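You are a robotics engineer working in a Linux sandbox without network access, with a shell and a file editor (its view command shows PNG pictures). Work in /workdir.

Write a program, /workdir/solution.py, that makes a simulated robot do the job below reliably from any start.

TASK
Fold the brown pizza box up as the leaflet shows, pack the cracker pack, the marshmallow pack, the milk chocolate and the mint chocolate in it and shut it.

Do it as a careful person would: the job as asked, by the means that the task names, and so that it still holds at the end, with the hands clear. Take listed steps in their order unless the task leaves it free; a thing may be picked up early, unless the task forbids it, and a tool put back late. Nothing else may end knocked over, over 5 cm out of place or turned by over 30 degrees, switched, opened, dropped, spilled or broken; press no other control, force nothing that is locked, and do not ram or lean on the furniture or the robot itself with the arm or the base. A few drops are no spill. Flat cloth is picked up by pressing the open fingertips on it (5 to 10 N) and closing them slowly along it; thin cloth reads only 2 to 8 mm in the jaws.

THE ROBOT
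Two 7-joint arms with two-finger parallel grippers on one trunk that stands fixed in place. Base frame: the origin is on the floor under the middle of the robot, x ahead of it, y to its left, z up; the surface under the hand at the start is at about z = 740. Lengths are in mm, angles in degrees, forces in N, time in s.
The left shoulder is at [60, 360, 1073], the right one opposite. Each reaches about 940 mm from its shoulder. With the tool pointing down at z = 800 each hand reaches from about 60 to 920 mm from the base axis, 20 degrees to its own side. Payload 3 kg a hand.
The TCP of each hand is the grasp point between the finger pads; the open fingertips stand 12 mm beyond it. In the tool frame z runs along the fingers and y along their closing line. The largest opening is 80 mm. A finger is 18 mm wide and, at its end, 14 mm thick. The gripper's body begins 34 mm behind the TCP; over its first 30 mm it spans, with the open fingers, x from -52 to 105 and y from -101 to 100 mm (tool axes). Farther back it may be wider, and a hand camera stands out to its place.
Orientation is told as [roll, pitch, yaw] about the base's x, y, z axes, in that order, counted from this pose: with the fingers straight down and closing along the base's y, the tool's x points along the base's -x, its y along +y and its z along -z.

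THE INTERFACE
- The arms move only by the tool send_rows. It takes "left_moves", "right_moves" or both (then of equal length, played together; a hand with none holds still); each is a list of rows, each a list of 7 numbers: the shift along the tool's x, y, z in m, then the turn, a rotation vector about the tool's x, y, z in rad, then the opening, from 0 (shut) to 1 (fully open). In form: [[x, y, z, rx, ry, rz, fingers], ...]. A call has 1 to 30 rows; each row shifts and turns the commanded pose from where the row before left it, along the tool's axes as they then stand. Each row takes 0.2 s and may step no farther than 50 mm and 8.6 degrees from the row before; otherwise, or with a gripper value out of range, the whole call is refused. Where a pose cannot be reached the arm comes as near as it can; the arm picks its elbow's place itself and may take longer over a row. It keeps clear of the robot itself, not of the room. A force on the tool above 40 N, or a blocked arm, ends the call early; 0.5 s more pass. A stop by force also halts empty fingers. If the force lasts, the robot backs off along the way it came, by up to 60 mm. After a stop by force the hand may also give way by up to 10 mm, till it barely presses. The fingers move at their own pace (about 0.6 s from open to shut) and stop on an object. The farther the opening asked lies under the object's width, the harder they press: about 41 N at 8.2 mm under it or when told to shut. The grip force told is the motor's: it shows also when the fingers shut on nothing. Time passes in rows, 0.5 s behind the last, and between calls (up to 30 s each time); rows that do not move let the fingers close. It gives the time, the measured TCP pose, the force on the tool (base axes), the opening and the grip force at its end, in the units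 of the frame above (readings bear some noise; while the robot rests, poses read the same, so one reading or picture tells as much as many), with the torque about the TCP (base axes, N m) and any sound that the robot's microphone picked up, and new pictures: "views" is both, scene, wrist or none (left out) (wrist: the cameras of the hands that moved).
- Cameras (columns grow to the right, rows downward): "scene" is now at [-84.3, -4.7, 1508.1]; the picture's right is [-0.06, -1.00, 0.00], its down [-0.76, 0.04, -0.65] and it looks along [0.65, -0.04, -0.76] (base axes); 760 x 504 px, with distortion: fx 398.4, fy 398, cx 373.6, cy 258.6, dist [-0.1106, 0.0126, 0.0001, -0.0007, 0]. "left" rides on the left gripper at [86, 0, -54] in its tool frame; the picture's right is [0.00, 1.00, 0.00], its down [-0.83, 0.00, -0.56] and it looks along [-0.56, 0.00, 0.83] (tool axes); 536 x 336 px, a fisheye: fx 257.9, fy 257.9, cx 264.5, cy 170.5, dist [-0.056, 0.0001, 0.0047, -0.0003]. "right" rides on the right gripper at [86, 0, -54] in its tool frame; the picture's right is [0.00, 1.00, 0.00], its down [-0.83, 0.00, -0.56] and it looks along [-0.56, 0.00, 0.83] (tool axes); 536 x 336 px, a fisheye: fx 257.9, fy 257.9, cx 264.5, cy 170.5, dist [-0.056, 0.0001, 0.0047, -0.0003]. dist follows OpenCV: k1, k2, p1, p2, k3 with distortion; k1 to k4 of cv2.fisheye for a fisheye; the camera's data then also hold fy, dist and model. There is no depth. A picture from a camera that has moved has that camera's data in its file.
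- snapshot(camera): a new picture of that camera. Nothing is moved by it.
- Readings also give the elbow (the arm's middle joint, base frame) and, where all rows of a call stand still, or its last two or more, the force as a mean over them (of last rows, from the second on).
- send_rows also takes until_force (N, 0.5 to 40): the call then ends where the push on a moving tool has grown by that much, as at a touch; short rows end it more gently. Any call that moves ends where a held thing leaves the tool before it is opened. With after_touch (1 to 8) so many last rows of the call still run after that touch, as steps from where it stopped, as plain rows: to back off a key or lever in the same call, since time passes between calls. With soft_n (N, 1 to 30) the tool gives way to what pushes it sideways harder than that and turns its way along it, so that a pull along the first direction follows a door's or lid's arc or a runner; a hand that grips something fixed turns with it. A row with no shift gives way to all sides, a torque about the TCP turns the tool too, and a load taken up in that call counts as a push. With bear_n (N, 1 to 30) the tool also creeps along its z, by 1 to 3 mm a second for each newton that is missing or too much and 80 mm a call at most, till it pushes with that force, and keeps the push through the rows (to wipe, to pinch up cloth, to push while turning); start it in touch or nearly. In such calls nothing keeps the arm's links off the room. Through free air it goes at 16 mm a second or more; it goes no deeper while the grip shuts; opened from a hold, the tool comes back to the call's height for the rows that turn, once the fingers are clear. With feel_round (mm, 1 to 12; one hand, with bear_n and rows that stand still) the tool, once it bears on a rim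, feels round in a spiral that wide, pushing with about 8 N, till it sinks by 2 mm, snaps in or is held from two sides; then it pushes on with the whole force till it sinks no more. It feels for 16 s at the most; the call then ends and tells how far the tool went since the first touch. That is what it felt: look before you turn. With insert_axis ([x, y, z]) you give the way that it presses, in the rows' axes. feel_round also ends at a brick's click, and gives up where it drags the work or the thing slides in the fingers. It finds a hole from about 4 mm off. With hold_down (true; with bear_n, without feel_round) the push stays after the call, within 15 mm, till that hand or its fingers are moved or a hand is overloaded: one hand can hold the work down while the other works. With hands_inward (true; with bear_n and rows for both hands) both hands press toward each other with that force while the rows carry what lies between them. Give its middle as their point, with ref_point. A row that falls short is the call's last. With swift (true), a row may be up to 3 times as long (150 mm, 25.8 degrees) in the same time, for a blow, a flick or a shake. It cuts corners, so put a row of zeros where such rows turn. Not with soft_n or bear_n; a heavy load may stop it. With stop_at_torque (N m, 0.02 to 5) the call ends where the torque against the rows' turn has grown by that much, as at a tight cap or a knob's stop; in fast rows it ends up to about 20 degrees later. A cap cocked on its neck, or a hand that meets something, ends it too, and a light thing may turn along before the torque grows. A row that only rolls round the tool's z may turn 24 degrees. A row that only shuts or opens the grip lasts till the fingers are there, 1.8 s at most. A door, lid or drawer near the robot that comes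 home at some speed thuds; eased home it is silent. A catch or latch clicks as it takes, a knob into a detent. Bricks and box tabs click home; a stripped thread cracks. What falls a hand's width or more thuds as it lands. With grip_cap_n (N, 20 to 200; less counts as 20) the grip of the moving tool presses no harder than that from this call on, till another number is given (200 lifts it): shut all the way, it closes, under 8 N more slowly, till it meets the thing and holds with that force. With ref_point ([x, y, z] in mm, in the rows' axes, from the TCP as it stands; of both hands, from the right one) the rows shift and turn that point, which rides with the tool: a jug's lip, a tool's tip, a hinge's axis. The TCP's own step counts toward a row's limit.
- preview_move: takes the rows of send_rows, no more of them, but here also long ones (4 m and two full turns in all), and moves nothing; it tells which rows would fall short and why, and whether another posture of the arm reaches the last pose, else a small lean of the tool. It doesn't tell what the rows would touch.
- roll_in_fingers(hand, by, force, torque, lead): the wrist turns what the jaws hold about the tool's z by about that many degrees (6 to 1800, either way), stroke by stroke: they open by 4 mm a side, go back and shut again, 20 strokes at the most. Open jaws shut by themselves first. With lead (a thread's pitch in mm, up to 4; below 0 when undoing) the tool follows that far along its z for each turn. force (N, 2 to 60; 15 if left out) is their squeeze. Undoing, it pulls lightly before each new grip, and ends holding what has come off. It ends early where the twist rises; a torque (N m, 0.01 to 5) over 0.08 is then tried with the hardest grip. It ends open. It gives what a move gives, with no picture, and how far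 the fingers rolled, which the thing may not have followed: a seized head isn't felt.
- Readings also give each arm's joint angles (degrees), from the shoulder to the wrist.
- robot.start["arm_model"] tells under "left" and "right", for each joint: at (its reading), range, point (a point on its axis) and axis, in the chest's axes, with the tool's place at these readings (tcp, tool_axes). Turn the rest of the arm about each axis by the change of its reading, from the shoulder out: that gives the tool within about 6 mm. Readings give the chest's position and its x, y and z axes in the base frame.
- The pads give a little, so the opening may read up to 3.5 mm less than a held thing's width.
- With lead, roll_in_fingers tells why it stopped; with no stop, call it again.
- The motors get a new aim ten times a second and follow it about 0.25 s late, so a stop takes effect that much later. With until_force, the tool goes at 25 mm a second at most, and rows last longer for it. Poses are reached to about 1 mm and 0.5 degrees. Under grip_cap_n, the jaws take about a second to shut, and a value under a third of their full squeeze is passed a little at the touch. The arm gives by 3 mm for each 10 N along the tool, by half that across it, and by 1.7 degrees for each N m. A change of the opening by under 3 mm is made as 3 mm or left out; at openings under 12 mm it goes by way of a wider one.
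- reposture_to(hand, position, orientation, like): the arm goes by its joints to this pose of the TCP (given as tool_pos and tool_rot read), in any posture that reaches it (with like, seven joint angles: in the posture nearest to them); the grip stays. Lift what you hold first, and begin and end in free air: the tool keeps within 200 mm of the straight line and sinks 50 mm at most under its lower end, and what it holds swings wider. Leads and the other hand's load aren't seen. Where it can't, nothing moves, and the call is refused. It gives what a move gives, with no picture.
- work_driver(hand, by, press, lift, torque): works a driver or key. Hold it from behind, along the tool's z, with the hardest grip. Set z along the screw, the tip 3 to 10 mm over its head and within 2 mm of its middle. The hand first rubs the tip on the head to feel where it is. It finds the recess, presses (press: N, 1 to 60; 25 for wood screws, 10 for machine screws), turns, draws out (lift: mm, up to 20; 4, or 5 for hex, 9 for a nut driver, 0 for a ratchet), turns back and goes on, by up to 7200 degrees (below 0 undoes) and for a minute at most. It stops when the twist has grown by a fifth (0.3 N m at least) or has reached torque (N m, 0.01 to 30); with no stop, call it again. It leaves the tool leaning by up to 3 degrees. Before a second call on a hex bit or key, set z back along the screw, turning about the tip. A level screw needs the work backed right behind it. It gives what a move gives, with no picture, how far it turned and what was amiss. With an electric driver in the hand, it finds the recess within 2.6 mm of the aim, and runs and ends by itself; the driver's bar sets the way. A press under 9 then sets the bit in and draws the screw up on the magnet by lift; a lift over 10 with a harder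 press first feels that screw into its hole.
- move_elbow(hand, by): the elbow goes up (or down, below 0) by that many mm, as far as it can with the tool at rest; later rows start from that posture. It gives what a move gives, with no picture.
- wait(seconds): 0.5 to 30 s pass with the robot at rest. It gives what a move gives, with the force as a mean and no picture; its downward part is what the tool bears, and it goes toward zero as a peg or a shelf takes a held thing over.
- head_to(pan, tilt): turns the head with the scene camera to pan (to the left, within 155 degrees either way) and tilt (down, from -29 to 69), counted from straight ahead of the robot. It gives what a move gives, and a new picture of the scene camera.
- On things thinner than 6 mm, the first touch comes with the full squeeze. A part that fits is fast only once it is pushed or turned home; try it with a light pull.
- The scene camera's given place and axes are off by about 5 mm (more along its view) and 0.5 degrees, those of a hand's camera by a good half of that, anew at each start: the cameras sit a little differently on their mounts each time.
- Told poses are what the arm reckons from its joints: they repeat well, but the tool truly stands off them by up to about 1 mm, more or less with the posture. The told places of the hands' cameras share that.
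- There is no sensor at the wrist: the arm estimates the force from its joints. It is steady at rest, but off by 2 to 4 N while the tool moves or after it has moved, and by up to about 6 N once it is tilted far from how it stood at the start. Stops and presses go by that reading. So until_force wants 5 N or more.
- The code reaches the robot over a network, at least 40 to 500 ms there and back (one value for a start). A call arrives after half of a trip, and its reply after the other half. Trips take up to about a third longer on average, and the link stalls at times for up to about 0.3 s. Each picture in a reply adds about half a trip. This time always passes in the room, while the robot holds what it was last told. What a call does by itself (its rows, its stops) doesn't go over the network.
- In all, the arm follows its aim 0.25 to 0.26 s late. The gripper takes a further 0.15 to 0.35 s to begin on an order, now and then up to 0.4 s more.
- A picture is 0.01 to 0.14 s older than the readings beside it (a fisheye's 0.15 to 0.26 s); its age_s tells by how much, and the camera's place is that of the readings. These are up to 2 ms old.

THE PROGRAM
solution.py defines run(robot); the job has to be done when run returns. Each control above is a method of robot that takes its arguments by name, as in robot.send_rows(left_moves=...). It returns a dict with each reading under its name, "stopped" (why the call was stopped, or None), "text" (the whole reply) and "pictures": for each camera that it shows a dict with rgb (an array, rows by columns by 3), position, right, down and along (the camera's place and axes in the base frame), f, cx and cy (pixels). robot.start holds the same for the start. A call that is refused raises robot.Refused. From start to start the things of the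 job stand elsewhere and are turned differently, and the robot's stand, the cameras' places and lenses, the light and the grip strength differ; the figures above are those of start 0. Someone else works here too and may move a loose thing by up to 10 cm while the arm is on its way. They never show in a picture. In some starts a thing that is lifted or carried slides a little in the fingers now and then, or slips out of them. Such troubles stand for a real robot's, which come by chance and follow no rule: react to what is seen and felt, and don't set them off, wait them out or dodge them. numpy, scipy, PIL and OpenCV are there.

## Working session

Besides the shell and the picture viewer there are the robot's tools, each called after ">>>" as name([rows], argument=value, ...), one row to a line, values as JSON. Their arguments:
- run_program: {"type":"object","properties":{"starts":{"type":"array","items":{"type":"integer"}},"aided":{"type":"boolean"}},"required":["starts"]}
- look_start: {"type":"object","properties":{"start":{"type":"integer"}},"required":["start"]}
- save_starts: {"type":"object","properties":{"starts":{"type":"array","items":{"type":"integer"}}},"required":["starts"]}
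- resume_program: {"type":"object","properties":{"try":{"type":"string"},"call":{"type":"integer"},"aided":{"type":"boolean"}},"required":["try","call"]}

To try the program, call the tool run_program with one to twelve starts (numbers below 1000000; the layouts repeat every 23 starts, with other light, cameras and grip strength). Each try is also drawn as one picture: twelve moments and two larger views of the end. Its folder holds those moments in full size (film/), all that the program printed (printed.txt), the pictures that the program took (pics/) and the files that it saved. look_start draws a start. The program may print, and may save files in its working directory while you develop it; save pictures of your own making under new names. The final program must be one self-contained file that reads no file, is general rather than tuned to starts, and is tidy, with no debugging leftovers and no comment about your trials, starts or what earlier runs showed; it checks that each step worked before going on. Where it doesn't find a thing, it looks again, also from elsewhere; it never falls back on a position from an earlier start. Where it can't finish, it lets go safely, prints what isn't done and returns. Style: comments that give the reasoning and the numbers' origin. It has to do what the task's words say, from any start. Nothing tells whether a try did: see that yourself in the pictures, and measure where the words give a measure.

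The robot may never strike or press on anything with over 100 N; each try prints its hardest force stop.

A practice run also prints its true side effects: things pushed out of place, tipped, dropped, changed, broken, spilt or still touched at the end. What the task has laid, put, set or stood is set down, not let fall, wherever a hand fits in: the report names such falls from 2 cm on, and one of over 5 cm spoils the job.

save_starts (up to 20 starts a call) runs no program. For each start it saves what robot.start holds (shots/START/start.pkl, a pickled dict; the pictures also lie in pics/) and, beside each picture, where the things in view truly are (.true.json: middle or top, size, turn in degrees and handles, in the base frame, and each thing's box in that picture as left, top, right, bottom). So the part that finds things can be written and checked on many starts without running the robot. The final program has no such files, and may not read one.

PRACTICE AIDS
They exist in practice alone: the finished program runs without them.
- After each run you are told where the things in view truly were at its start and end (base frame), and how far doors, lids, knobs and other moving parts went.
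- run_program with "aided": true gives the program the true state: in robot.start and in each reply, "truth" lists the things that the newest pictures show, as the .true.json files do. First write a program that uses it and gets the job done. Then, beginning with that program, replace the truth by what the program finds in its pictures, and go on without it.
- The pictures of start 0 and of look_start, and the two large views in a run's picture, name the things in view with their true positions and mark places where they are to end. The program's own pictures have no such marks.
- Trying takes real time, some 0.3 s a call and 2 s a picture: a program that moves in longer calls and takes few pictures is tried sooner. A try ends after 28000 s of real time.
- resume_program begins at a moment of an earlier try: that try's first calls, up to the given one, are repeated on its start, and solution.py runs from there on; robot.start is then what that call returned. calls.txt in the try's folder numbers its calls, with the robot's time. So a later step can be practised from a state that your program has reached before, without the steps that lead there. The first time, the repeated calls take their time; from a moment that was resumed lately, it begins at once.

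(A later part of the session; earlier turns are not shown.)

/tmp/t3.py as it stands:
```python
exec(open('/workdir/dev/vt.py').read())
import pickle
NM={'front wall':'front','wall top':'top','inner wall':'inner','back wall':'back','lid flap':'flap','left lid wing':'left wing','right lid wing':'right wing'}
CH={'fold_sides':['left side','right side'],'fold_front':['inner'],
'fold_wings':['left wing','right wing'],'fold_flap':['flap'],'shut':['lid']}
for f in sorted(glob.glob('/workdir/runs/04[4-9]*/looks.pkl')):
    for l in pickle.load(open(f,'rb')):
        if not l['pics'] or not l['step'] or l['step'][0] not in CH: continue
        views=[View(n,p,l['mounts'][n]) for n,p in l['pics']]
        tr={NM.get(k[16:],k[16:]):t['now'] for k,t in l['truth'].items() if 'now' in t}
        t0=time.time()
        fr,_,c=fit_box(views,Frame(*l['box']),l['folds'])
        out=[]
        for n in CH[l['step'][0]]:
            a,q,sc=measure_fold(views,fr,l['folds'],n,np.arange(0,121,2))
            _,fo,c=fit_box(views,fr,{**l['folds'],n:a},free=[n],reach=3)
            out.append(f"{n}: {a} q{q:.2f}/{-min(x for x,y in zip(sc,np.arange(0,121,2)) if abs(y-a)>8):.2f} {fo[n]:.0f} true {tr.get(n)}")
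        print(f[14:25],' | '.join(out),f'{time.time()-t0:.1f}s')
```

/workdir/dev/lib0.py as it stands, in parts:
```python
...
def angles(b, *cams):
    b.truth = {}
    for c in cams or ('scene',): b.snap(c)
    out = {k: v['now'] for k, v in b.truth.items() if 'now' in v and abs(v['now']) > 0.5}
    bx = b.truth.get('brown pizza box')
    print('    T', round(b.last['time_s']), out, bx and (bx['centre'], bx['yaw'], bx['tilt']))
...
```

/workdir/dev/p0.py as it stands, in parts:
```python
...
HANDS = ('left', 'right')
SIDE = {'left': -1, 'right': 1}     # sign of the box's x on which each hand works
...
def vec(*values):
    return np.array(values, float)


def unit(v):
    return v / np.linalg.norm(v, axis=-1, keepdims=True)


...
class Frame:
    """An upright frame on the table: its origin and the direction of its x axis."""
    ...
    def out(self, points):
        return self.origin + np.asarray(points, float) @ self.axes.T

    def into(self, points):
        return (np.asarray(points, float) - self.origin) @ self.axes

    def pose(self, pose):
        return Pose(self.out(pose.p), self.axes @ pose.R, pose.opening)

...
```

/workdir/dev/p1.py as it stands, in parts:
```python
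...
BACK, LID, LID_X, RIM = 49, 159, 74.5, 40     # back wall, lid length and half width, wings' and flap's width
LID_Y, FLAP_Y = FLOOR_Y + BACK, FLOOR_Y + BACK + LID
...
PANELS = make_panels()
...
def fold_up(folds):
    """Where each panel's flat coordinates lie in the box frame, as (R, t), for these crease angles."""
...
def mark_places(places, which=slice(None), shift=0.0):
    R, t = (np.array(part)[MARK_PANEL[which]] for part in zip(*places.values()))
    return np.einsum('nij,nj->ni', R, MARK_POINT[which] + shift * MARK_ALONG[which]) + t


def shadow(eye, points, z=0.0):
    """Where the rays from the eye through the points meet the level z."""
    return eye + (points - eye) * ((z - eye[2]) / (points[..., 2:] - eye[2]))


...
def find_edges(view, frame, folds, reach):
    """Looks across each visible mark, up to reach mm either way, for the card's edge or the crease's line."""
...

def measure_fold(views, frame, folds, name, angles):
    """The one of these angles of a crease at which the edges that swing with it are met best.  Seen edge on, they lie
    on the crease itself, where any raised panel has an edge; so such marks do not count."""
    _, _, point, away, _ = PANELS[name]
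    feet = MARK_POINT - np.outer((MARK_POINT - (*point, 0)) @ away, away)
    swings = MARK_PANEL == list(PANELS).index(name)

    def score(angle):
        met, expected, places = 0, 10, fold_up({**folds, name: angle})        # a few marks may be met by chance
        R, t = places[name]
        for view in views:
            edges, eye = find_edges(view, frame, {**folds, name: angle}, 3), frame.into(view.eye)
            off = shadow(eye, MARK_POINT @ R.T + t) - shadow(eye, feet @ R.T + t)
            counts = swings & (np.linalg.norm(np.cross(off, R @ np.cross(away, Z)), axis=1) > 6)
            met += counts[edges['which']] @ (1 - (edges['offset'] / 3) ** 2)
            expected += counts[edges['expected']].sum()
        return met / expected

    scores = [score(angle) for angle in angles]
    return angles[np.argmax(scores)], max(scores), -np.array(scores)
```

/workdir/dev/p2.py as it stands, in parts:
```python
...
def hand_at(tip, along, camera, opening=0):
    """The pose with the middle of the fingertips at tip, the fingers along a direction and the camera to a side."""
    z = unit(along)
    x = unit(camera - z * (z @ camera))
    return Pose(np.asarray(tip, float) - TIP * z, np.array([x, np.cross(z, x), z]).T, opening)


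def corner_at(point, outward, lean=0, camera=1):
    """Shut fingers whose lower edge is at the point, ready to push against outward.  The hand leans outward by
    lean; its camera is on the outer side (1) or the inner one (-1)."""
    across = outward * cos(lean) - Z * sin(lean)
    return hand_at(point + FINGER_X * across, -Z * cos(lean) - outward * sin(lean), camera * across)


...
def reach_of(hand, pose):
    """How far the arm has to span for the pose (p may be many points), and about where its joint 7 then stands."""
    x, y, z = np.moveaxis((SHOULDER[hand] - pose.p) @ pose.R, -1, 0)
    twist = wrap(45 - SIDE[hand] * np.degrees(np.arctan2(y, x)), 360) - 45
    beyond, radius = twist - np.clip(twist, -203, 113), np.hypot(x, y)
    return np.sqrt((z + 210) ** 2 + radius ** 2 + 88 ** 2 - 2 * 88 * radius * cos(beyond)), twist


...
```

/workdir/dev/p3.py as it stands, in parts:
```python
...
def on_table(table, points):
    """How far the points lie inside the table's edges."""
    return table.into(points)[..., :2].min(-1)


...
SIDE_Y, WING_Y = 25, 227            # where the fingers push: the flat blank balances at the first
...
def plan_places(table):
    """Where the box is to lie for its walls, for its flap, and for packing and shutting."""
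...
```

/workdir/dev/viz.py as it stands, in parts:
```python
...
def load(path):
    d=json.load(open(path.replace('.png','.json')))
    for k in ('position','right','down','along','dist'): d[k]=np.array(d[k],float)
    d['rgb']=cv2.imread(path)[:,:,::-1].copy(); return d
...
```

```bash
cd /workdir && cat > /tmp/t5.py <<'E'
import pickle
for f in ('p0','p1','p1b','p2','p3'): exec(open(f'/workdir/dev/{f}.py').read())
T=pickle.load(open('/workdir/dev/tables.pkl','rb'))
print(type(T), list(T.items())[:1] if isinstance(T,dict) else T[:1])
for n in range(23):
    t=T[n]; t=Frame(*t) if len(t)==4 else Frame(t[0],t[1],740,t[2])
    w,f,s=plan_places(t)
    sp=lambda h,fr,p: round(float(reach_of(h,fr.pose(p))[0]))
    print(n,[np.round([*x.origin[:2],x.yaw]).astype(int).tolist() for x in (w,f,s)],
      'wing',[sp(h,w,corner_at(vec(SIDE[h]*119,WING_Y,0),SIDE[h]*X,-6)) for h in HANDS],
      'flap',sp('right',f,corner_at(vec(0,FLAP_Y+RIM+5,0),Y,-6,-1)), 'front on table',round(float(on_table(t,f.out((0,-84,0))))),'shut',sp('right',s,hand_at((0,FLAP_Y+13,16),-Z,X)))
E
python3 /tmp/t5.py; grep -A3 "feel_table" runs/04[67]*/log.txt | grep -v feel_table | cut -c1-140 | awk 'NR%4!=0' | head -90
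```

```text
<class 'dict'> [(0, (np.float64(252.35856604045497), np.float64(-82.43499129476983), np.float64(740.0), np.float64(314.6520975331507)))]
0 [[447, -31, -90], [441, -43, -90], [456, -61, -90]] wing [599, 576] flap 695 front on table 45 shut 681
1 [[498, -106, -90], [471, -121, -90], [501, -151, -90]] wing [677, 604] flap 695 front on table 26 shut 693
2 [[444, -31, -90], [438, -37, -90], [456, -61, -90]] wing [597, 573] flap 694 front on table 40 shut 681
3 [[477, -67, -90], [462, -94, -90], [474, -109, -90]] wing [641, 593] flap 695 front on table 50 shut 680
4 [[549, -40, -90], [477, -25, -105], [519, 23, -115]] wing [695, 669] flap 694 front on table 6 shut 697
5 [[507, -124, -90], [471, -121, -90], [483, -64, -95]] wing [694, 609] flap 695 front on table 19 shut 694
6 [[450, -37, -90], [441, -43, -90], [441, -43, -90]] wing [604, 577] flap 695 front on table 69 shut 674
7 [[450, -34, -90], [441, -43, -90], [456, -67, -90]] wing [603, 578] flap 695 front on table 42 shut 678
8 [[498, -109, -85], [471, -121, -90], [468, -52, -90]] wing [661, 615] flap 695 front on table 21 shut 695
9 [[498, -106, -90], [471, -121, -90], [501, -151, -90]] wing [677, 604] flap 695 front on table 28 shut 693
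10 [[495, -100, -90], [468, -112, -90], [468, -112, -90]] wing [672, 602] flap 695 front on table 49 shut 674
11 [[498, -106, -90], [471, -121, -90], [504, -151, -90]] wing [677, 604] flap 695 front on table 27 shut 696
12 [[444, -31, -90], [438, -37, -90], [456, -61, -90]] wing [597, 573] flap 694 front on table 40 shut 681
13 [[447, -34, -90], [441, -43, -90], [456, -64, -90]] wing [600, 575] flap 695 front on table 43 shut 680
14 [[507, -124, -90], [471, -121, -90], [504, -88, -100]] wing [694, 609] flap 695 front on table 19 shut 694
15 [[498, -109, -85], [471, -121, -90], [468, -52, -90]] wing [661, 615] flap 695 front on table 21 shut 695
16 [[498, -109, -85], [471, -121, -90], [465, -46, -90]] wing [661, 615] flap 695 front on table 21 shut 695
17 [[498, -106, -90], [471, -121, -90], [471, -121, -90]] wing [677, 604] flap 695 front on table 49 shut 674
18 [[477, -73, -90], [462, -94, -90], [477, -112, -90]] wing [644, 591] flap 695 front on table 46 shut 682
19 [[483, -79, -90], [465, -103, -90], [501, -85, -100]] wing [652, 596] flap 695 front on table 27 shut 692
20 [[444, -28, -90], [438, -37, -90], [453, -61, -90]] wing [595, 574] flap 694 front on table 42 shut 678
21 [[498, -106, -90], [471, -121, -90], [516, -139, -90]] wing [677, 604] flap 695 front on table 18 shut 711
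22 [[498, -106, -90], [477, -139, -90], [486, -133, -90]] wing [677, 604] flap 695 front on table 7 shut 684
runs/046_start0/log.txt-63 t108 L3R3 | [-141, 25, 16] F[0, -1, 0] o0.0 | [141, 24, 17] F[1, 1, -2] o0.0 
runs/046_start0/log.txt-64 t110 L9R9 | [-141, 25, 13] F[-1, -3, 5] o0.0 | [141, 25, 13] F[2, 2, 2] o0.0 
runs/046_start0/log.txt-65 t111 L2R2 | [-141, 25, 13] F[-1, 0, 0] o0.0 | [141, 25, 14] F[1, 0, -1] o0.0 
runs/046_start0/log.txt-78 t128 L3R3 | [-138, 25, 17] F[0, 1, 2] o0.0 | [139, 25, 17] F[1, 0, 0] o0.0 
runs/046_start0/log.txt-79 t131 L9R9 | [-138, 26, 13] F[-1, 0, 7] o0.0 | [139, 25, 13] F[5, -2, 7] o0.0 
runs/046_start0/log.txt-80 t132 L2R2 | [-137, 26, 13] F[1, 0, 1] o0.0 | [138, 25, 13] F[2, 1, 0] o0.0 
runs/046_start17/log.txt-63 t103 L3R3 | [-141, 24, 16] F[-2, -1, 0] o0.0 | [142, 24, 15] F[0, -1, -1] o0.0 
runs/046_start17/log.txt-64 t106 L9R9 | [-142, 25, 13] F[-2, -2, 5] o0.0 | [142, 24, 13] F[2, -1, 5] o0.0 
runs/046_start17/log.txt-65 t107 L2R2 | [-142, 24, 13] F[-1, -1, 0] o0.0 | [142, 24, 13] F[1, 0, -1] o0.0 
runs/046_start17/log.txt-78 t121 L3R3 | [-137, 26, 16] F[-2, -1, 0] o0.0 | [138, 25, 16] F[0, 1, 0] o0.0 
runs/046_start17/log.txt-79 t124 L9R9 | [-138, 26, 13] F[-2, -2, 6] o0.0 | [139, 25, 13] F[2, 0, 2] o0.0 
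runs/046_start17/log.txt-80 t124 L2R2 | [-137, 26, 13] F[-1, 0, 1] o0.0 | [137, 25, 13] F[1, 0, -1] o0.0 
runs/046_start17/log.txt-183 t332 L3R3 | [-125, 225, 16] F[-2, -1, 2] o0.0 | [127, 226, 17] F[1, -1, 0] o0.0 
runs/046_start17/log.txt-184 t334 L9R9 | [-126, 226, 13] F[-4, -3, 8] o0.0 | [126, 226, 13] F[1, -2, 4] o0.0 
runs/046_start17/log.txt-185 t335 L2R2 | [-125, 226, 13] F[-5, -2, 4] o0.0 | [125, 226, 13] F[1, -1, 0] o0.0 
runs/046_start17/log.txt-224 t407 R3 | [0, -78, 21] F[-1, 0, 6] o9.2 | [0, 344, 18] F[1, -1, -1] o0.0 
runs/046_start17/log.txt-225 t410 R9 | [0, -78, 21] F[0, 0, 5] o9.2 | [0, 344, 13] F[2, -1, -1] o0.0 
runs/046_start17/log.txt-226 t410 R2 | [0, -78, 21] F[-1, 0, 6] o9.2 | [0, 343, 14] F[1, 0, -1] o0.0 
runs/046_start4/log.txt-67 t128 L3R3 | [-140, 26, 17] F[0, 2, 1] o0.0 | [141, 24, 17] F[-1, -1, 2] o0.0 
runs/046_start4/log.txt-68 t130 L9R9 | [-141, 26, 12] F[0, 1, 2] o0.0 | [141, 24, 13] F[2, 0, 8] o0.0 
runs/046_start4/log.txt-69 t132 L2R2 | [-141, 25, 13] F[0, 1, 0] o0.0 | [141, 24, 13] F[0, -1, 2] o0.0 
runs/046_start4/log.txt-82 t150 L3R3 | [-138, 26, 16] F[1, 0, 1] o0.0 | [139, 24, 17] F[-1, -1, 2] o0.0 
runs/046_start4/log.txt-83 t153 L9R9 | [-138, 26, 13] F[0, -1, 6] o0.0 | [138, 24, 13] F[0, -1, 3] o0.0 
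runs/046_start4/log.txt-84 t154 L2R2 | [-137, 26, 13] F[1, 0, 0] o0.0 | [137, 24, 14] F[0, -1, 1] o0.0 
runs/046_start6/log.txt-63 t144 L3R3 | [-140, 25, 16] F[0, -1, 0] o0.0 | [140, 24, 16] F[0, 0, 0] o0.0 
runs/046_start6/log.txt-64 t147 L9R9 | [-141, 26, 12] F[0, -1, 3] o0.0 | [141, 24, 13] F[1, 0, 3] o0.0 
runs/046_start6/log.txt-65 t148 L2R2 | [-141, 26, 12] F[0, 0, 1] o0.0 | [141, 24, 14] F[0, 0, 0] o0.0 
runs/046_start6/log.txt-78 t169 L3R3 | [-139, 24, 16] F[-1, 0, 0] o0.0 | [138, 25, 17] F[1, -1, 0] o0.0 
runs/046_start6/log.txt-79 t172 L9R9 | [-139, 25, 13] F[-1, -1, 6] o0.0 | [138, 25, 13] F[1, -1, 3] o0.0 
runs/046_start6/log.txt-80 t173 L2R2 | [-137, 25, 13] F[0, 0, 0] o0.0 | [137, 25, 13] F[1, 0, 0] o0.0 
runs/047_start0/log.txt-63 t106 L3R3 | [-142, 25, 16] F[0, -1, 0] o0.0 | [143, 25, 16] F[-1, 0, 0] o0.0 
runs/047_start0/log.txt-64 t108 L9R9 | [-143, 24, 13] F[-2, 0, 4] o0.0 | [142, 25, 13] F[-1, 3, 6] o0.0 
runs/047_start0/log.txt-65 t109 L2R2 | [-143, 24, 13] F[-2, 2, 0] o0.0 | [143, 25, 13] F[0, 0, 0] o0.0 
runs/047_start0/log.txt-78 t127 L3R3 | [-139, 26, 16] F[2, 0, 1] o0.0 | [138, 26, 17] F[1, 1, 0] o0.0 
runs/047_start0/log.txt-79 t129 L9R9 | [-139, 25, 13] F[-2, -1, 8] o0.0 | [137, 27, 13] F[2, 1, 3] o0.0 
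runs/047_start0/log.txt-80 t130 L2R2 | [-137, 25, 13] F[0, 1, 2] o0.0 | [136, 26, 13] F[1, 1, 0] o0.0 
runs/047_start0/log.txt-203 t347 L3R3 | [-126, 227, 17] F[0, 1, 2] o0.0 | [126, 227, 17] F[2, 0, 0] o0.0 
runs/047_start0/log.txt-204 t349 L9R9 | [-126, 227, 13] F[0, 0, 5] o0.0 | [126, 227, 13] F[3, -2, 5] o0.0 
runs/047_start0/log.txt-205 t350 L2R2 | [-125, 227, 13] F[0, 1, 2] o0.0 | [125, 227, 13] F[1, 0, 0] o0.0 
runs/047_start0/log.txt-244 t422 R3 | [-1, -81, 21] F[0, 1, 1] o9.1 | [0, 344, 17] F[2, -1, 1] o0.0 
runs/047_start0/log.txt-245 t424 R9 | [-1, -81, 21] F[0, 1, 1] o9.1 | [1, 344, 13] F[1, 1, 4] o0.0 
runs/047_start0/log.txt-246 t425 R2 | [-1, -81, 21] F[-1, 1, 1] o9.1 | [1, 343, 13] F[1, -1, 0] o0.0 
runs/047_start1/log.txt-65 t133 L3R3 | [-140, 26, 17] F[1, 0, 0] o0.0 | [141, 25, 16] F[-4, 1, -2] o0.0 
runs/047_start1/log.txt-66 t136 L9R9 | [-141, 25, 13] F[1, -1, 3] o0.0 | [141, 24, 13] F[0, 0, 5] o0.0 
runs/047_start1/log.txt-67 t137 L2R2 | [-140, 25, 14] F[1, -1, 0] o0.0 | [141, 24, 13] F[-2, 0, -1] o0.0 
runs/047_start1/log.txt-80 t159 L3R3 | [-137, 26, 16] F[1, -2, 0] o0.0 | [139, 25, 16] F[0, 3, -1] o0.0 
runs/047_start1/log.txt-81 t161 L9R9 | [-138, 26, 13] F[0, -2, 7] o0.0 | [138, 25, 13] F[2, 2, 1] o0.0 
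runs/047_start1/log.txt-82 t163 L2R2 | [-136, 26, 13] F[1, -2, 0] o0.0 | [137, 25, 13] F[1, 3, -1] o0.0 
runs/047_start1/log.txt-208 t427 L3R3 | [-125, 227, 17] F[1, -2, 1] o0.0 | [127, 227, 16] F[0, 2, -1] o0.0 
runs/047_start1/log.txt-209 t430 L9R9 | [-124, 227, 13] F[-1, -2, 4] o0.0 | [128, 227, 12] F[0, 1, 5] o0.0 
runs/047_start1/log.txt-210 t431 L2R2 | [-123, 227, 13] F[0, -1, 1] o0.0 | [126, 227, 12] F[0, 2, 1] o0.0 
runs/047_start1/log.txt-248 t518 R3 | [0, -80, 21] F[-1, -2, 0] o9.1 | [-2, 344, 16] F[1, 2, 1] o0.0 
runs/047_start1/log.txt-249 t520 R9 | [0, -80, 21] F[-1, -2, 0] o9.1 | [-1, 344, 12] F[-1, 2, 2] o0.0 
runs/047_start1/log.txt-250 t522 R2 | [0, -80, 21] F[-1, -2, 0] o9.1 | [-1, 342, 12] F[1, 3, 0] o0.0 
runs/047_start6/log.txt-63 t139 L3R3 | [-141, 25, 17] F[0, 0, -1] o0.0 | [142, 25, 16] F[0, -1, -1] o0.0 
runs/047_start6/log.txt-64 t142 L9R9 | [-142, 25, 12] F[0, 0, 3] o0.0 | [142, 25, 12] F[2, -1, 6] o0.0 
runs/047_start6/log.txt-65 t143 L1R1 | [-142, 25, 13] F[0, 0, -1] o0.0 | [142, 25, 12] F[0, 0, 0] o0.0 
runs/047_start6/log.txt-78 t164 L3R3 | [-138, 24, 17] F[0, 0, -1] o0.0 | [138, 26, 16] F[0, -1, 0] o0.0 
runs/047_start6/log.txt-79 t166 L9R9 | [-138, 25, 13] F[-1, -1, 3] o0.0 | [139, 26, 13] F[1, -2, 5] o0.0 
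runs/047_start6/log.txt-80 t168 L2R2 | [-137, 25, 13] F[0, 0, 0] o0.0 | [137, 26, 13] F[0, -1, 0] o0.0 
runs/047_start6/log.txt-207 t435 L3R3 | [-128, 227, 17] F[0, 0, -1] o0.0 | [127, 226, 16] F[0, -1, 1] o0.0 
runs/047_start6/log.txt-208 t438 L9R9 | [-128, 227, 13] F[0, 0, 2] o0.0 | [126, 227, 13] F[1, -3, 5] o0.0 
runs/047_start6/log.txt-209 t439 L2R2 | [-126, 226, 13] F[0, 0, 0] o0.0 | [125, 227, 13] F[1, -1, 0] o0.0 
runs/047_start6/log.txt-247 t524 R3 | [0, -80, 21] F[-1, 0, -1] o9.0 | [1, 346, 19] F[0, 0, 0] o0.0 
runs/047_start6/log.txt-248 t527 R9 | [0, -80, 21] F[-1, 1, -1] o9.0 | [1, 345, 14] F[0, 0, -1] o0.0 
runs/047_start6/log.txt-249 t528 R2 | [0, -80, 21] F[-1, 1, -1] o9.0 | [1, 345, 16] F[1, -1, -1] o0.0 
```

```bash
cd /workdir && cut -c1-170 runs/047_start11/log.txt | head -70; tail -5 runs/047_start11/printed.txt | cut -c1-300
```

```text
  >> survey
    >> find_blank
1 t2 reposture_to left | [470, 400, 1040] F[1, -1, -1] o80.1 | [537, -339, 1054] F[1, 0, 0] o80.1 [-5, -22, -1, 146, 0, 55, -5] 
2 t3 reposture_to right | [470, 400, 1040] F[1, -1, -1] o80.1 | [470, -400, 1040] F[0, 0, -2] o80.1 [-5, -22, 0, 146, 0, 55, -6] 
3 t4 head_to  | [470, 400, 1040] F[0, -1, 0] o80.1 | [470, -400, 1040] F[0, 0, -1] o80.1 
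4 snapshot scene
    >> calibrate
5 t8 reposture_to left | [480, -107, 930] F[1, -1, 1] o80.1 | [470, -400, 1040] F[1, 0, 0] o80.1 [-14, 60, 78, 104, -63, 73, 53] 
6 t13 reposture_to right | [480, -106, 930] F[2, -2, 1] o80.1 | [480, -446, 930] F[2, 0, -2] o80.1 [-114, 32, 99, 147, -45, 49, -10] 
7 t14 wait  | [480, -106, 930] F[2, -2, 1] o80.1 | [480, -446, 930] F[2, 0, -2] o80.1 
8 snapshot left
9 snapshot right
10 t18 L15R15 | [620, -105, 930] F[2, 0, -2] o80.1 | [620, -446, 930] F[0, 0, -1] o80.1 
11 t19 wait  | [620, -105, 930] F[2, 1, -2] o80.1 | [620, -446, 930] F[0, 0, -1] o80.1 
12 snapshot left
13 snapshot right
    >> find_packs
       cracker pack [874, -14, 128] err [-3.6, -0.1, -0.2] z 751.0
       marshmallow pack [692, 82, 121] err [-1.5, 0.7, 0.0] z 752.0
       milk chocolate [869, -149, 180] err [4.0, 0.7, 5.0] z 748.0
       mint chocolate [777, -95, 90] err [-1.4, 1.0, 5.0] z 748.0
13 t19 [] box [597, -231, -172] err [-0.8, 1.7, -0.5] share 0 true {} est {}
  >> set_out
    >> clear_packs
      >> shift mint chocolate
        >> pick mint chocolate
14 t29 reposture_to left | [43, -643, 300] F[-1, 3, -1] o80.1 | [5, 215, 190] F[-1, 0, -2] o80.1 [-6, -22, 0, 146, 0, 55, -6] 
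15 t32 reposture_to right | [43, -643, 300] F[-1, 3, -1] o80.1 | [-196, -112, 173] F[-2, 1, -1] o80.1 [19, 50, 1, 66, -1, 64, -69] 
16 t34 R4 | [43, -643, 300] F[-1, 2, 0] o80.1 | [-196, -112, 102] F[-2, 1, 0] o47.9 
          >> see_packs right
17 snapshot right
       cracker pack [874, -14, 128] err [-3.6, -0.1, -0.2] z 751.0
       marshmallow pack [692, 82, 121] err [-1.5, 0.7, 0.0] z 752.0
       milk chocolate [864, -149, 184] err [-1.1, 0.8, 0.8] z 748.0
       mint chocolate [775, -95, 95] err [-1.1, -0.8, 0.2] z 748.0
18 t35 R4 | [43, -643, 300] F[-1, 2, -1] o80.1 | [-195, -112, 48] F[-1, -1, 0] o47.9 
19 t37 R7 | [43, -643, 300] F[-1, 2, -1] o80.1 | [-195, -112, 16] F[-1, 0, -1] o47.9 
20 t40 R1 | [43, -643, 300] F[-1, 2, 0] o80.1 | [-194, -112, 16] F[-1, 0, -1] o0.0 
21 t41 R2 | [43, -643, 300] F[-1, 3, 0] o80.1 | [-194, -112, 16] F[-1, 0, -1] o47.9 
22 t43 R4 | [43, -643, 300] F[-1, 2, -1] o80.1 | [-194, -111, 159] F[-2, 0, -2] o47.9 
23 t44 reposture_to right | [43, -643, 300] F[-1, 2, 0] o80.1 | [-194, -112, 172] F[-1, 0, -1] o47.9 [20, 50, 1, 67, -1, 64, -74] 
24 t45 R4 | [43, -643, 300] F[-1, 2, 0] o80.1 | [-195, -111, 103] F[-2, 0, 0] o47.9 
          >> see_packs right
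25 snapshot right
       cracker pack [874, -14, 128] err [-3.6, -0.1, -0.2] z 751.0
       marshmallow pack [692, 82, 121] err [-1.5, 0.7, 0.0] z 752.0
       milk chocolate [867, -148, 184] err [1.9, 1.7, 0.8] z 748.0
       mint chocolate [838, -87, 94] err [-3.1, 1.4, 1.1] z 748.0
   !! pick ValueError('The truth value of an array with more than one element is ambiguous. Use a.any() or a.all()')
   !! shift ValueError('The truth value of an array with more than one element is ambiguous. Use a.any() or a.all()')
   !! clear_packs ValueError('The truth value of an array with more than one element is ambiguous. Use a.any() or a.all()')
   !! set_out ValueError('The truth value of an array with more than one element is ambiguous. Use a.any() or a.all()')
                ~^^^^^^^^^^^^^^^
  File "solution.py", line 1020, in pick
    if apart(before, self.packs[name], 40) > 6 and self.grasp_for(name)[1] != grasp:
                                                   ^^^^^^^^^^^^^^^^^^^^^^^^^^^^^^^^
ValueError: The truth value of an array with more than one element is ambiguous. Use a.any() or a.all()
```

```bash
cd /workdir && cp dev/p4.py dev/p4_047.py && python3 - <<'E'
s=open('/workdir/dev/p1.py').read()
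a=s.index("def measure_fold")
s=s[:a]+'''def measure_fold(views, frame, folds, name, angles):
    """The one of these angles of a crease at which the edges that swing with it are met best, and how well (0 to 1).
    Seen edge on, they lie on the crease itself, where any raised panel has an edge; so such marks do not count."""
    _, parent, point, away, _ = PANELS[name]
    swings = np.linalg.norm(mark_places(fold_up({name: 60})) - mark_places(fold_up({})), axis=1) > 12
    R, t = fold_up(folds)[parent]
    crease = (vec(*point, 0) + np.outer((0, 10), np.cross(away, Z))) @ R.T + t

    def score(angle):
        met, expected, tried = 0, 10, {**folds, name: angle}          # a few marks may be met by chance
        for view in views:
            edges, eye = find_edges(view, frame, tried, 3), frame.into(view.eye)
            a, b = shadow(eye, crease)
            counts = swings & (abs(np.cross(shadow(eye, mark_places(fold_up(tried))) - a, unit(b - a))[:, 2]) > 8)
            met += counts[edges['which']] @ (1 - (edges['offset'] / 3) ** 2)
            expected += counts[edges['expected']].sum()
        return met / expected

    scores = [score(angle) for angle in angles]
    return angles[np.argmax(scores)], max(scores), -np.array(scores)
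'''
open('/workdir/dev/p1.py','w').write(s)
s=open('/tmp/t3.py').read()
s=s.replace("CH={","CH={'fold_ears':['left front ear','right front ear','left back ear','right back ear'],").replace("['inner']","['inner','front']").replace("np.arange(0,121,2)","np.arange(0,112,3)")
open('/tmp/t3.py','w').write(s)
E
python3 /tmp/t3.py; grep -h "'\] box" runs/047_start[016]/log.txt runs/046_start17/log.txt | cut -c1-70
```

```text
044_start0/ left side: 66 q0.48/0.20 65 true 67.6 | right side: 84 q0.44/0.07 86 true 86.8 2.2s
044_start17 left side: 81 q0.55/0.43 80 true 81.1 | right side: 81 q0.61/0.02 80 true 80.8 2.0s
044_start6/ left side: 81 q0.71/0.46 80 true 82.1 | right side: 81 q0.71/0.03 80 true 81.2 2.0s
046_start0/ left side: 81 q0.66/0.22 80 true 80.5 | right side: 75 q0.49/0.16 77 true 80.8 2.1s
046_start0/ left front ear: 90 q0.33/0.24 89 true 87.1 | right front ear: 84 q0.23/0.11 84 true 83.9 | left back ear: 87 q0.52/0.19 88 true 87.6 | right back ear: 84 q0.47/0.23 85 true 83.9 4.2s
046_start17 left side: 78 q0.75/0.09 78 true 80.2 | right side: 78 q0.76/0.01 78 true 79.7 2.1s
046_start17 left front ear: 90 q0.46/0.16 89 true 87.5 | right front ear: 87 q0.42/0.16 86 true 84.4 | left back ear: 87 q0.49/0.28 88 true 88.0 | right back ear: 84 q0.42/0.06 85 true 84.5 4.0s
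046_start17 inner: 93 q0.81/0.06 93 true 92.0 | front: 90 q0.67/0.41 91 true 89.4 2.2s
046_start17 left wing: 87 q0.59/0.07 88 true None | right wing: 87 q0.63/0.10 88 true None 2.1s
046_start17 flap: 54 q0.84/0.79 53 true None 1.1s
046_start17 lid: 93 q0.39/0.26 94 true 94.2 1.0s
046_start4/ left side: 81 q0.57/0.21 79 true 80.3 | right side: 75 q0.69/0.16 75 true 79.8 2.0s
046_start4/ left front ear: 87 q0.19/0.15 88 true 87.8 | right front ear: 105 q0.16/0.11 106 true 84.3 | left back ear: 87 q0.55/0.17 87 true 87.4 | right back ear: 84 q0.45/0.20 86 true 84.4 4.0s
046_start6/ left side: 81 q0.62/0.42 80 true 81.6 | right side: 78 q0.66/0.01 79 true 80.7 1.9s
046_start6/ left front ear: 90 q0.48/0.14 89 true 87.8 | right front ear: 87 q0.37/0.16 87 true 84.7 | left back ear: 90 q0.52/0.25 89 true 87.6 | right back ear: 87 q0.34/0.05 85 true 85.5 3.8s
047_start0/ left side: 84 q0.59/0.25 82 true 84.0 | right side: 81 q0.64/0.15 82 true 84.1 1.9s
047_start0/ left front ear: 90 q0.35/0.22 90 true 87.3 | right front ear: 84 q0.20/0.16 85 true 84.5 | left back ear: 87 q0.45/0.14 88 true 87.5 | right back ear: 84 q0.35/0.22 85 true 84.1 3.8s
047_start0/ inner: 93 q0.61/0.19 94 true 97.4 | front: 90 q0.78/0.30 91 true 89.5 2.0s
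047_start0/ left wing: 18 q0.59/0.20 20 true None | right wing: 21 q0.77/0.21 20 true None 2.0s
047_start0/ flap: 48 q0.53/0.41 48 true None 1.1s
047_start0/ lid: 102 q0.20/0.16 102 true 49.3 1.1s
047_start1/ left side: 81 q0.66/0.18 81 true 83.9 | right side: 81 q0.68/0.22 81 true 83.7 2.1s
047_start1/ left front ear: 90 q0.43/0.22 89 true 87.5 | right front ear: 102 q0.15/0.15 101 true 85.1 | left back ear: 90 q0.38/0.22 89 true 88.0 | right back ear: 84 q0.47/0.24 85 true 85.0 4.2s
047_start1/ inner: 93 q0.52/0.29 94 true 92.7 | front: 90 q0.46/0.24 91 true 89.4 2.1s
047_start1/ left wing: 87 q0.58/0.46 86 true None | right wing: 87 q0.54/0.20 86 true None 2.0s
047_start1/ flap: 54 q0.62/0.57 54 true None 1.1s
047_start1/ lid: 93 q0.39/0.28 93 true 93.4 1.1s
047_start6/ left side: 81 q0.55/0.43 83 true 83.1 | right side: 84 q0.56/0.02 83 true 83.6 2.1s
047_start6/ left front ear: 90 q0.40/0.15 89 true 87.5 | right front ear: 87 q0.31/0.20 89 true 84.7 | left back ear: 87 q0.49/0.27 89 true 87.5 | right back ear: 87 q0.36/0.07 86 true 85.3 4.2s
047_start6/ inner: 93 q0.74/0.04 94 true 92.3 | front: 90 q0.46/0.33 91 true 89.4 2.2s
047_start6/ left wing: 99 q0.56/0.15 101 true None | right wing: 30 q0.79/0.54 29 true None 2.1s
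048_start0/ left wing: 84 q0.61/0.17 84 true 86.9 | right wing: 84 q0.52/0.10 85 true 88.3 2.1s
61 t103 ['set_out'] box [485, -106, -137] err [0.6, 0.2, 0.6] share 0.
76 t124 ['set_out'] box [448, -31, -90] err [0.3, -0.5, 0.4] share 0.7
106 t195 ['fold_sides'] box [447, -31, -91] err [-0.5, -0.2, 0.6] shar
134 t251 ['fold_ears'] box [447, -31, -91] err [-0.5, 0.0, 0.6] share 
201 t343 ['fold_front'] box [451, -31, -90] err [0.2, 0.2, 0.5] share 
236 t408 ['fold_wings'] box [449, -29, -90] err [-0.1, 0.3, -0.1] shar
270 t466 ['fold_flap'] box [454, -64, -90] err [-0.4, 0.5, 0.4] share 
331 t569 ['pack'] box [455, -65, -90] err [-0.9, 0.1, 0.3] share 0.37 
365 t639 ['shut'] box [455, -65, -90] err [6.1, -13.8, -3.7] share 0.0
63 t128 ['set_out'] box [545, -161, -135] err [0.3, 0.4, -0.7] share 0
78 t154 ['set_out'] box [499, -106, -90] err [-0.5, -0.6, -0.3] share 
109 t238 ['fold_sides'] box [500, -107, -89] err [-0.1, -0.0, -0.6] sh
137 t303 ['fold_ears'] box [500, -108, -88] err [-0.9, -0.4, -0.8] sha
206 t422 ['fold_front'] box [502, -107, -88] err [-0.4, -0.2, -0.2] sh
240 t500 ['fold_wings'] box [504, -108, -88] err [-1.1, 0.1, -0.2] sha
276 t573 ['fold_flap'] box [505, -155, -89] err [-0.9, 0.0, -0.8] shar
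337 t696 ['pack'] box [506, -156, -89] err [-1.0, -0.9, -0.7] share 0.
371 t777 ['shut'] box [506, -156, -89] err [-1.0, -4.9, 0.3] share 0.0
61 t134 ['set_out'] box [431, -207, -96] err [0.5, 0.7, -0.5] share 0.
76 t159 ['set_out'] box [450, -36, -90] err [0.5, 0.1, 0.0] share 0.87
106 t241 ['fold_sides'] box [451, -36, -90] err [-0.4, -0.5, -0.5] sha
134 t307 ['fold_ears'] box [452, -34, -89] err [0.5, -0.3, 0.0] share 
205 t430 ['fold_front'] box [454, -35, -88] err [-0.2, 0.5, -0.5] shar
239 t506 ['fold_wings'] box [454, -1, -86] err [-0.8, 0.2, 0.0] share 
61 t100 ['set_out'] box [447, -141, -92] err [0.3, -0.2, 0.3] share 0.
76 t118 ['set_out'] box [498, -106, -90] err [0.0, -0.7, -0.1] share 0
106 t180 ['fold_sides'] box [498, -106, -90] err [0.2, 0.1, -0.5] shar
134 t236 ['fold_ears'] box [498, -105, -89] err [-0.4, 0.1, -0.3] shar
181 t328 ['fold_front'] box [499, -107, -88] err [-0.7, -0.3, -0.8] sh
216 t394 ['fold_wings'] box [497, -109, -88] err [-0.7, 0.1, -0.3] sha
251 t452 ['fold_flap'] box [473, -119, -90] err [-0.5, -0.5, -0.5] sha
312 t549 ['pack'] box [474, -120, -90] err [-0.8, 0.5, -0.5] share 0.6
346 t619 ['shut'] box [474, -120, -90] err [1.2, -1.5, 0.5] share 0.61
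```

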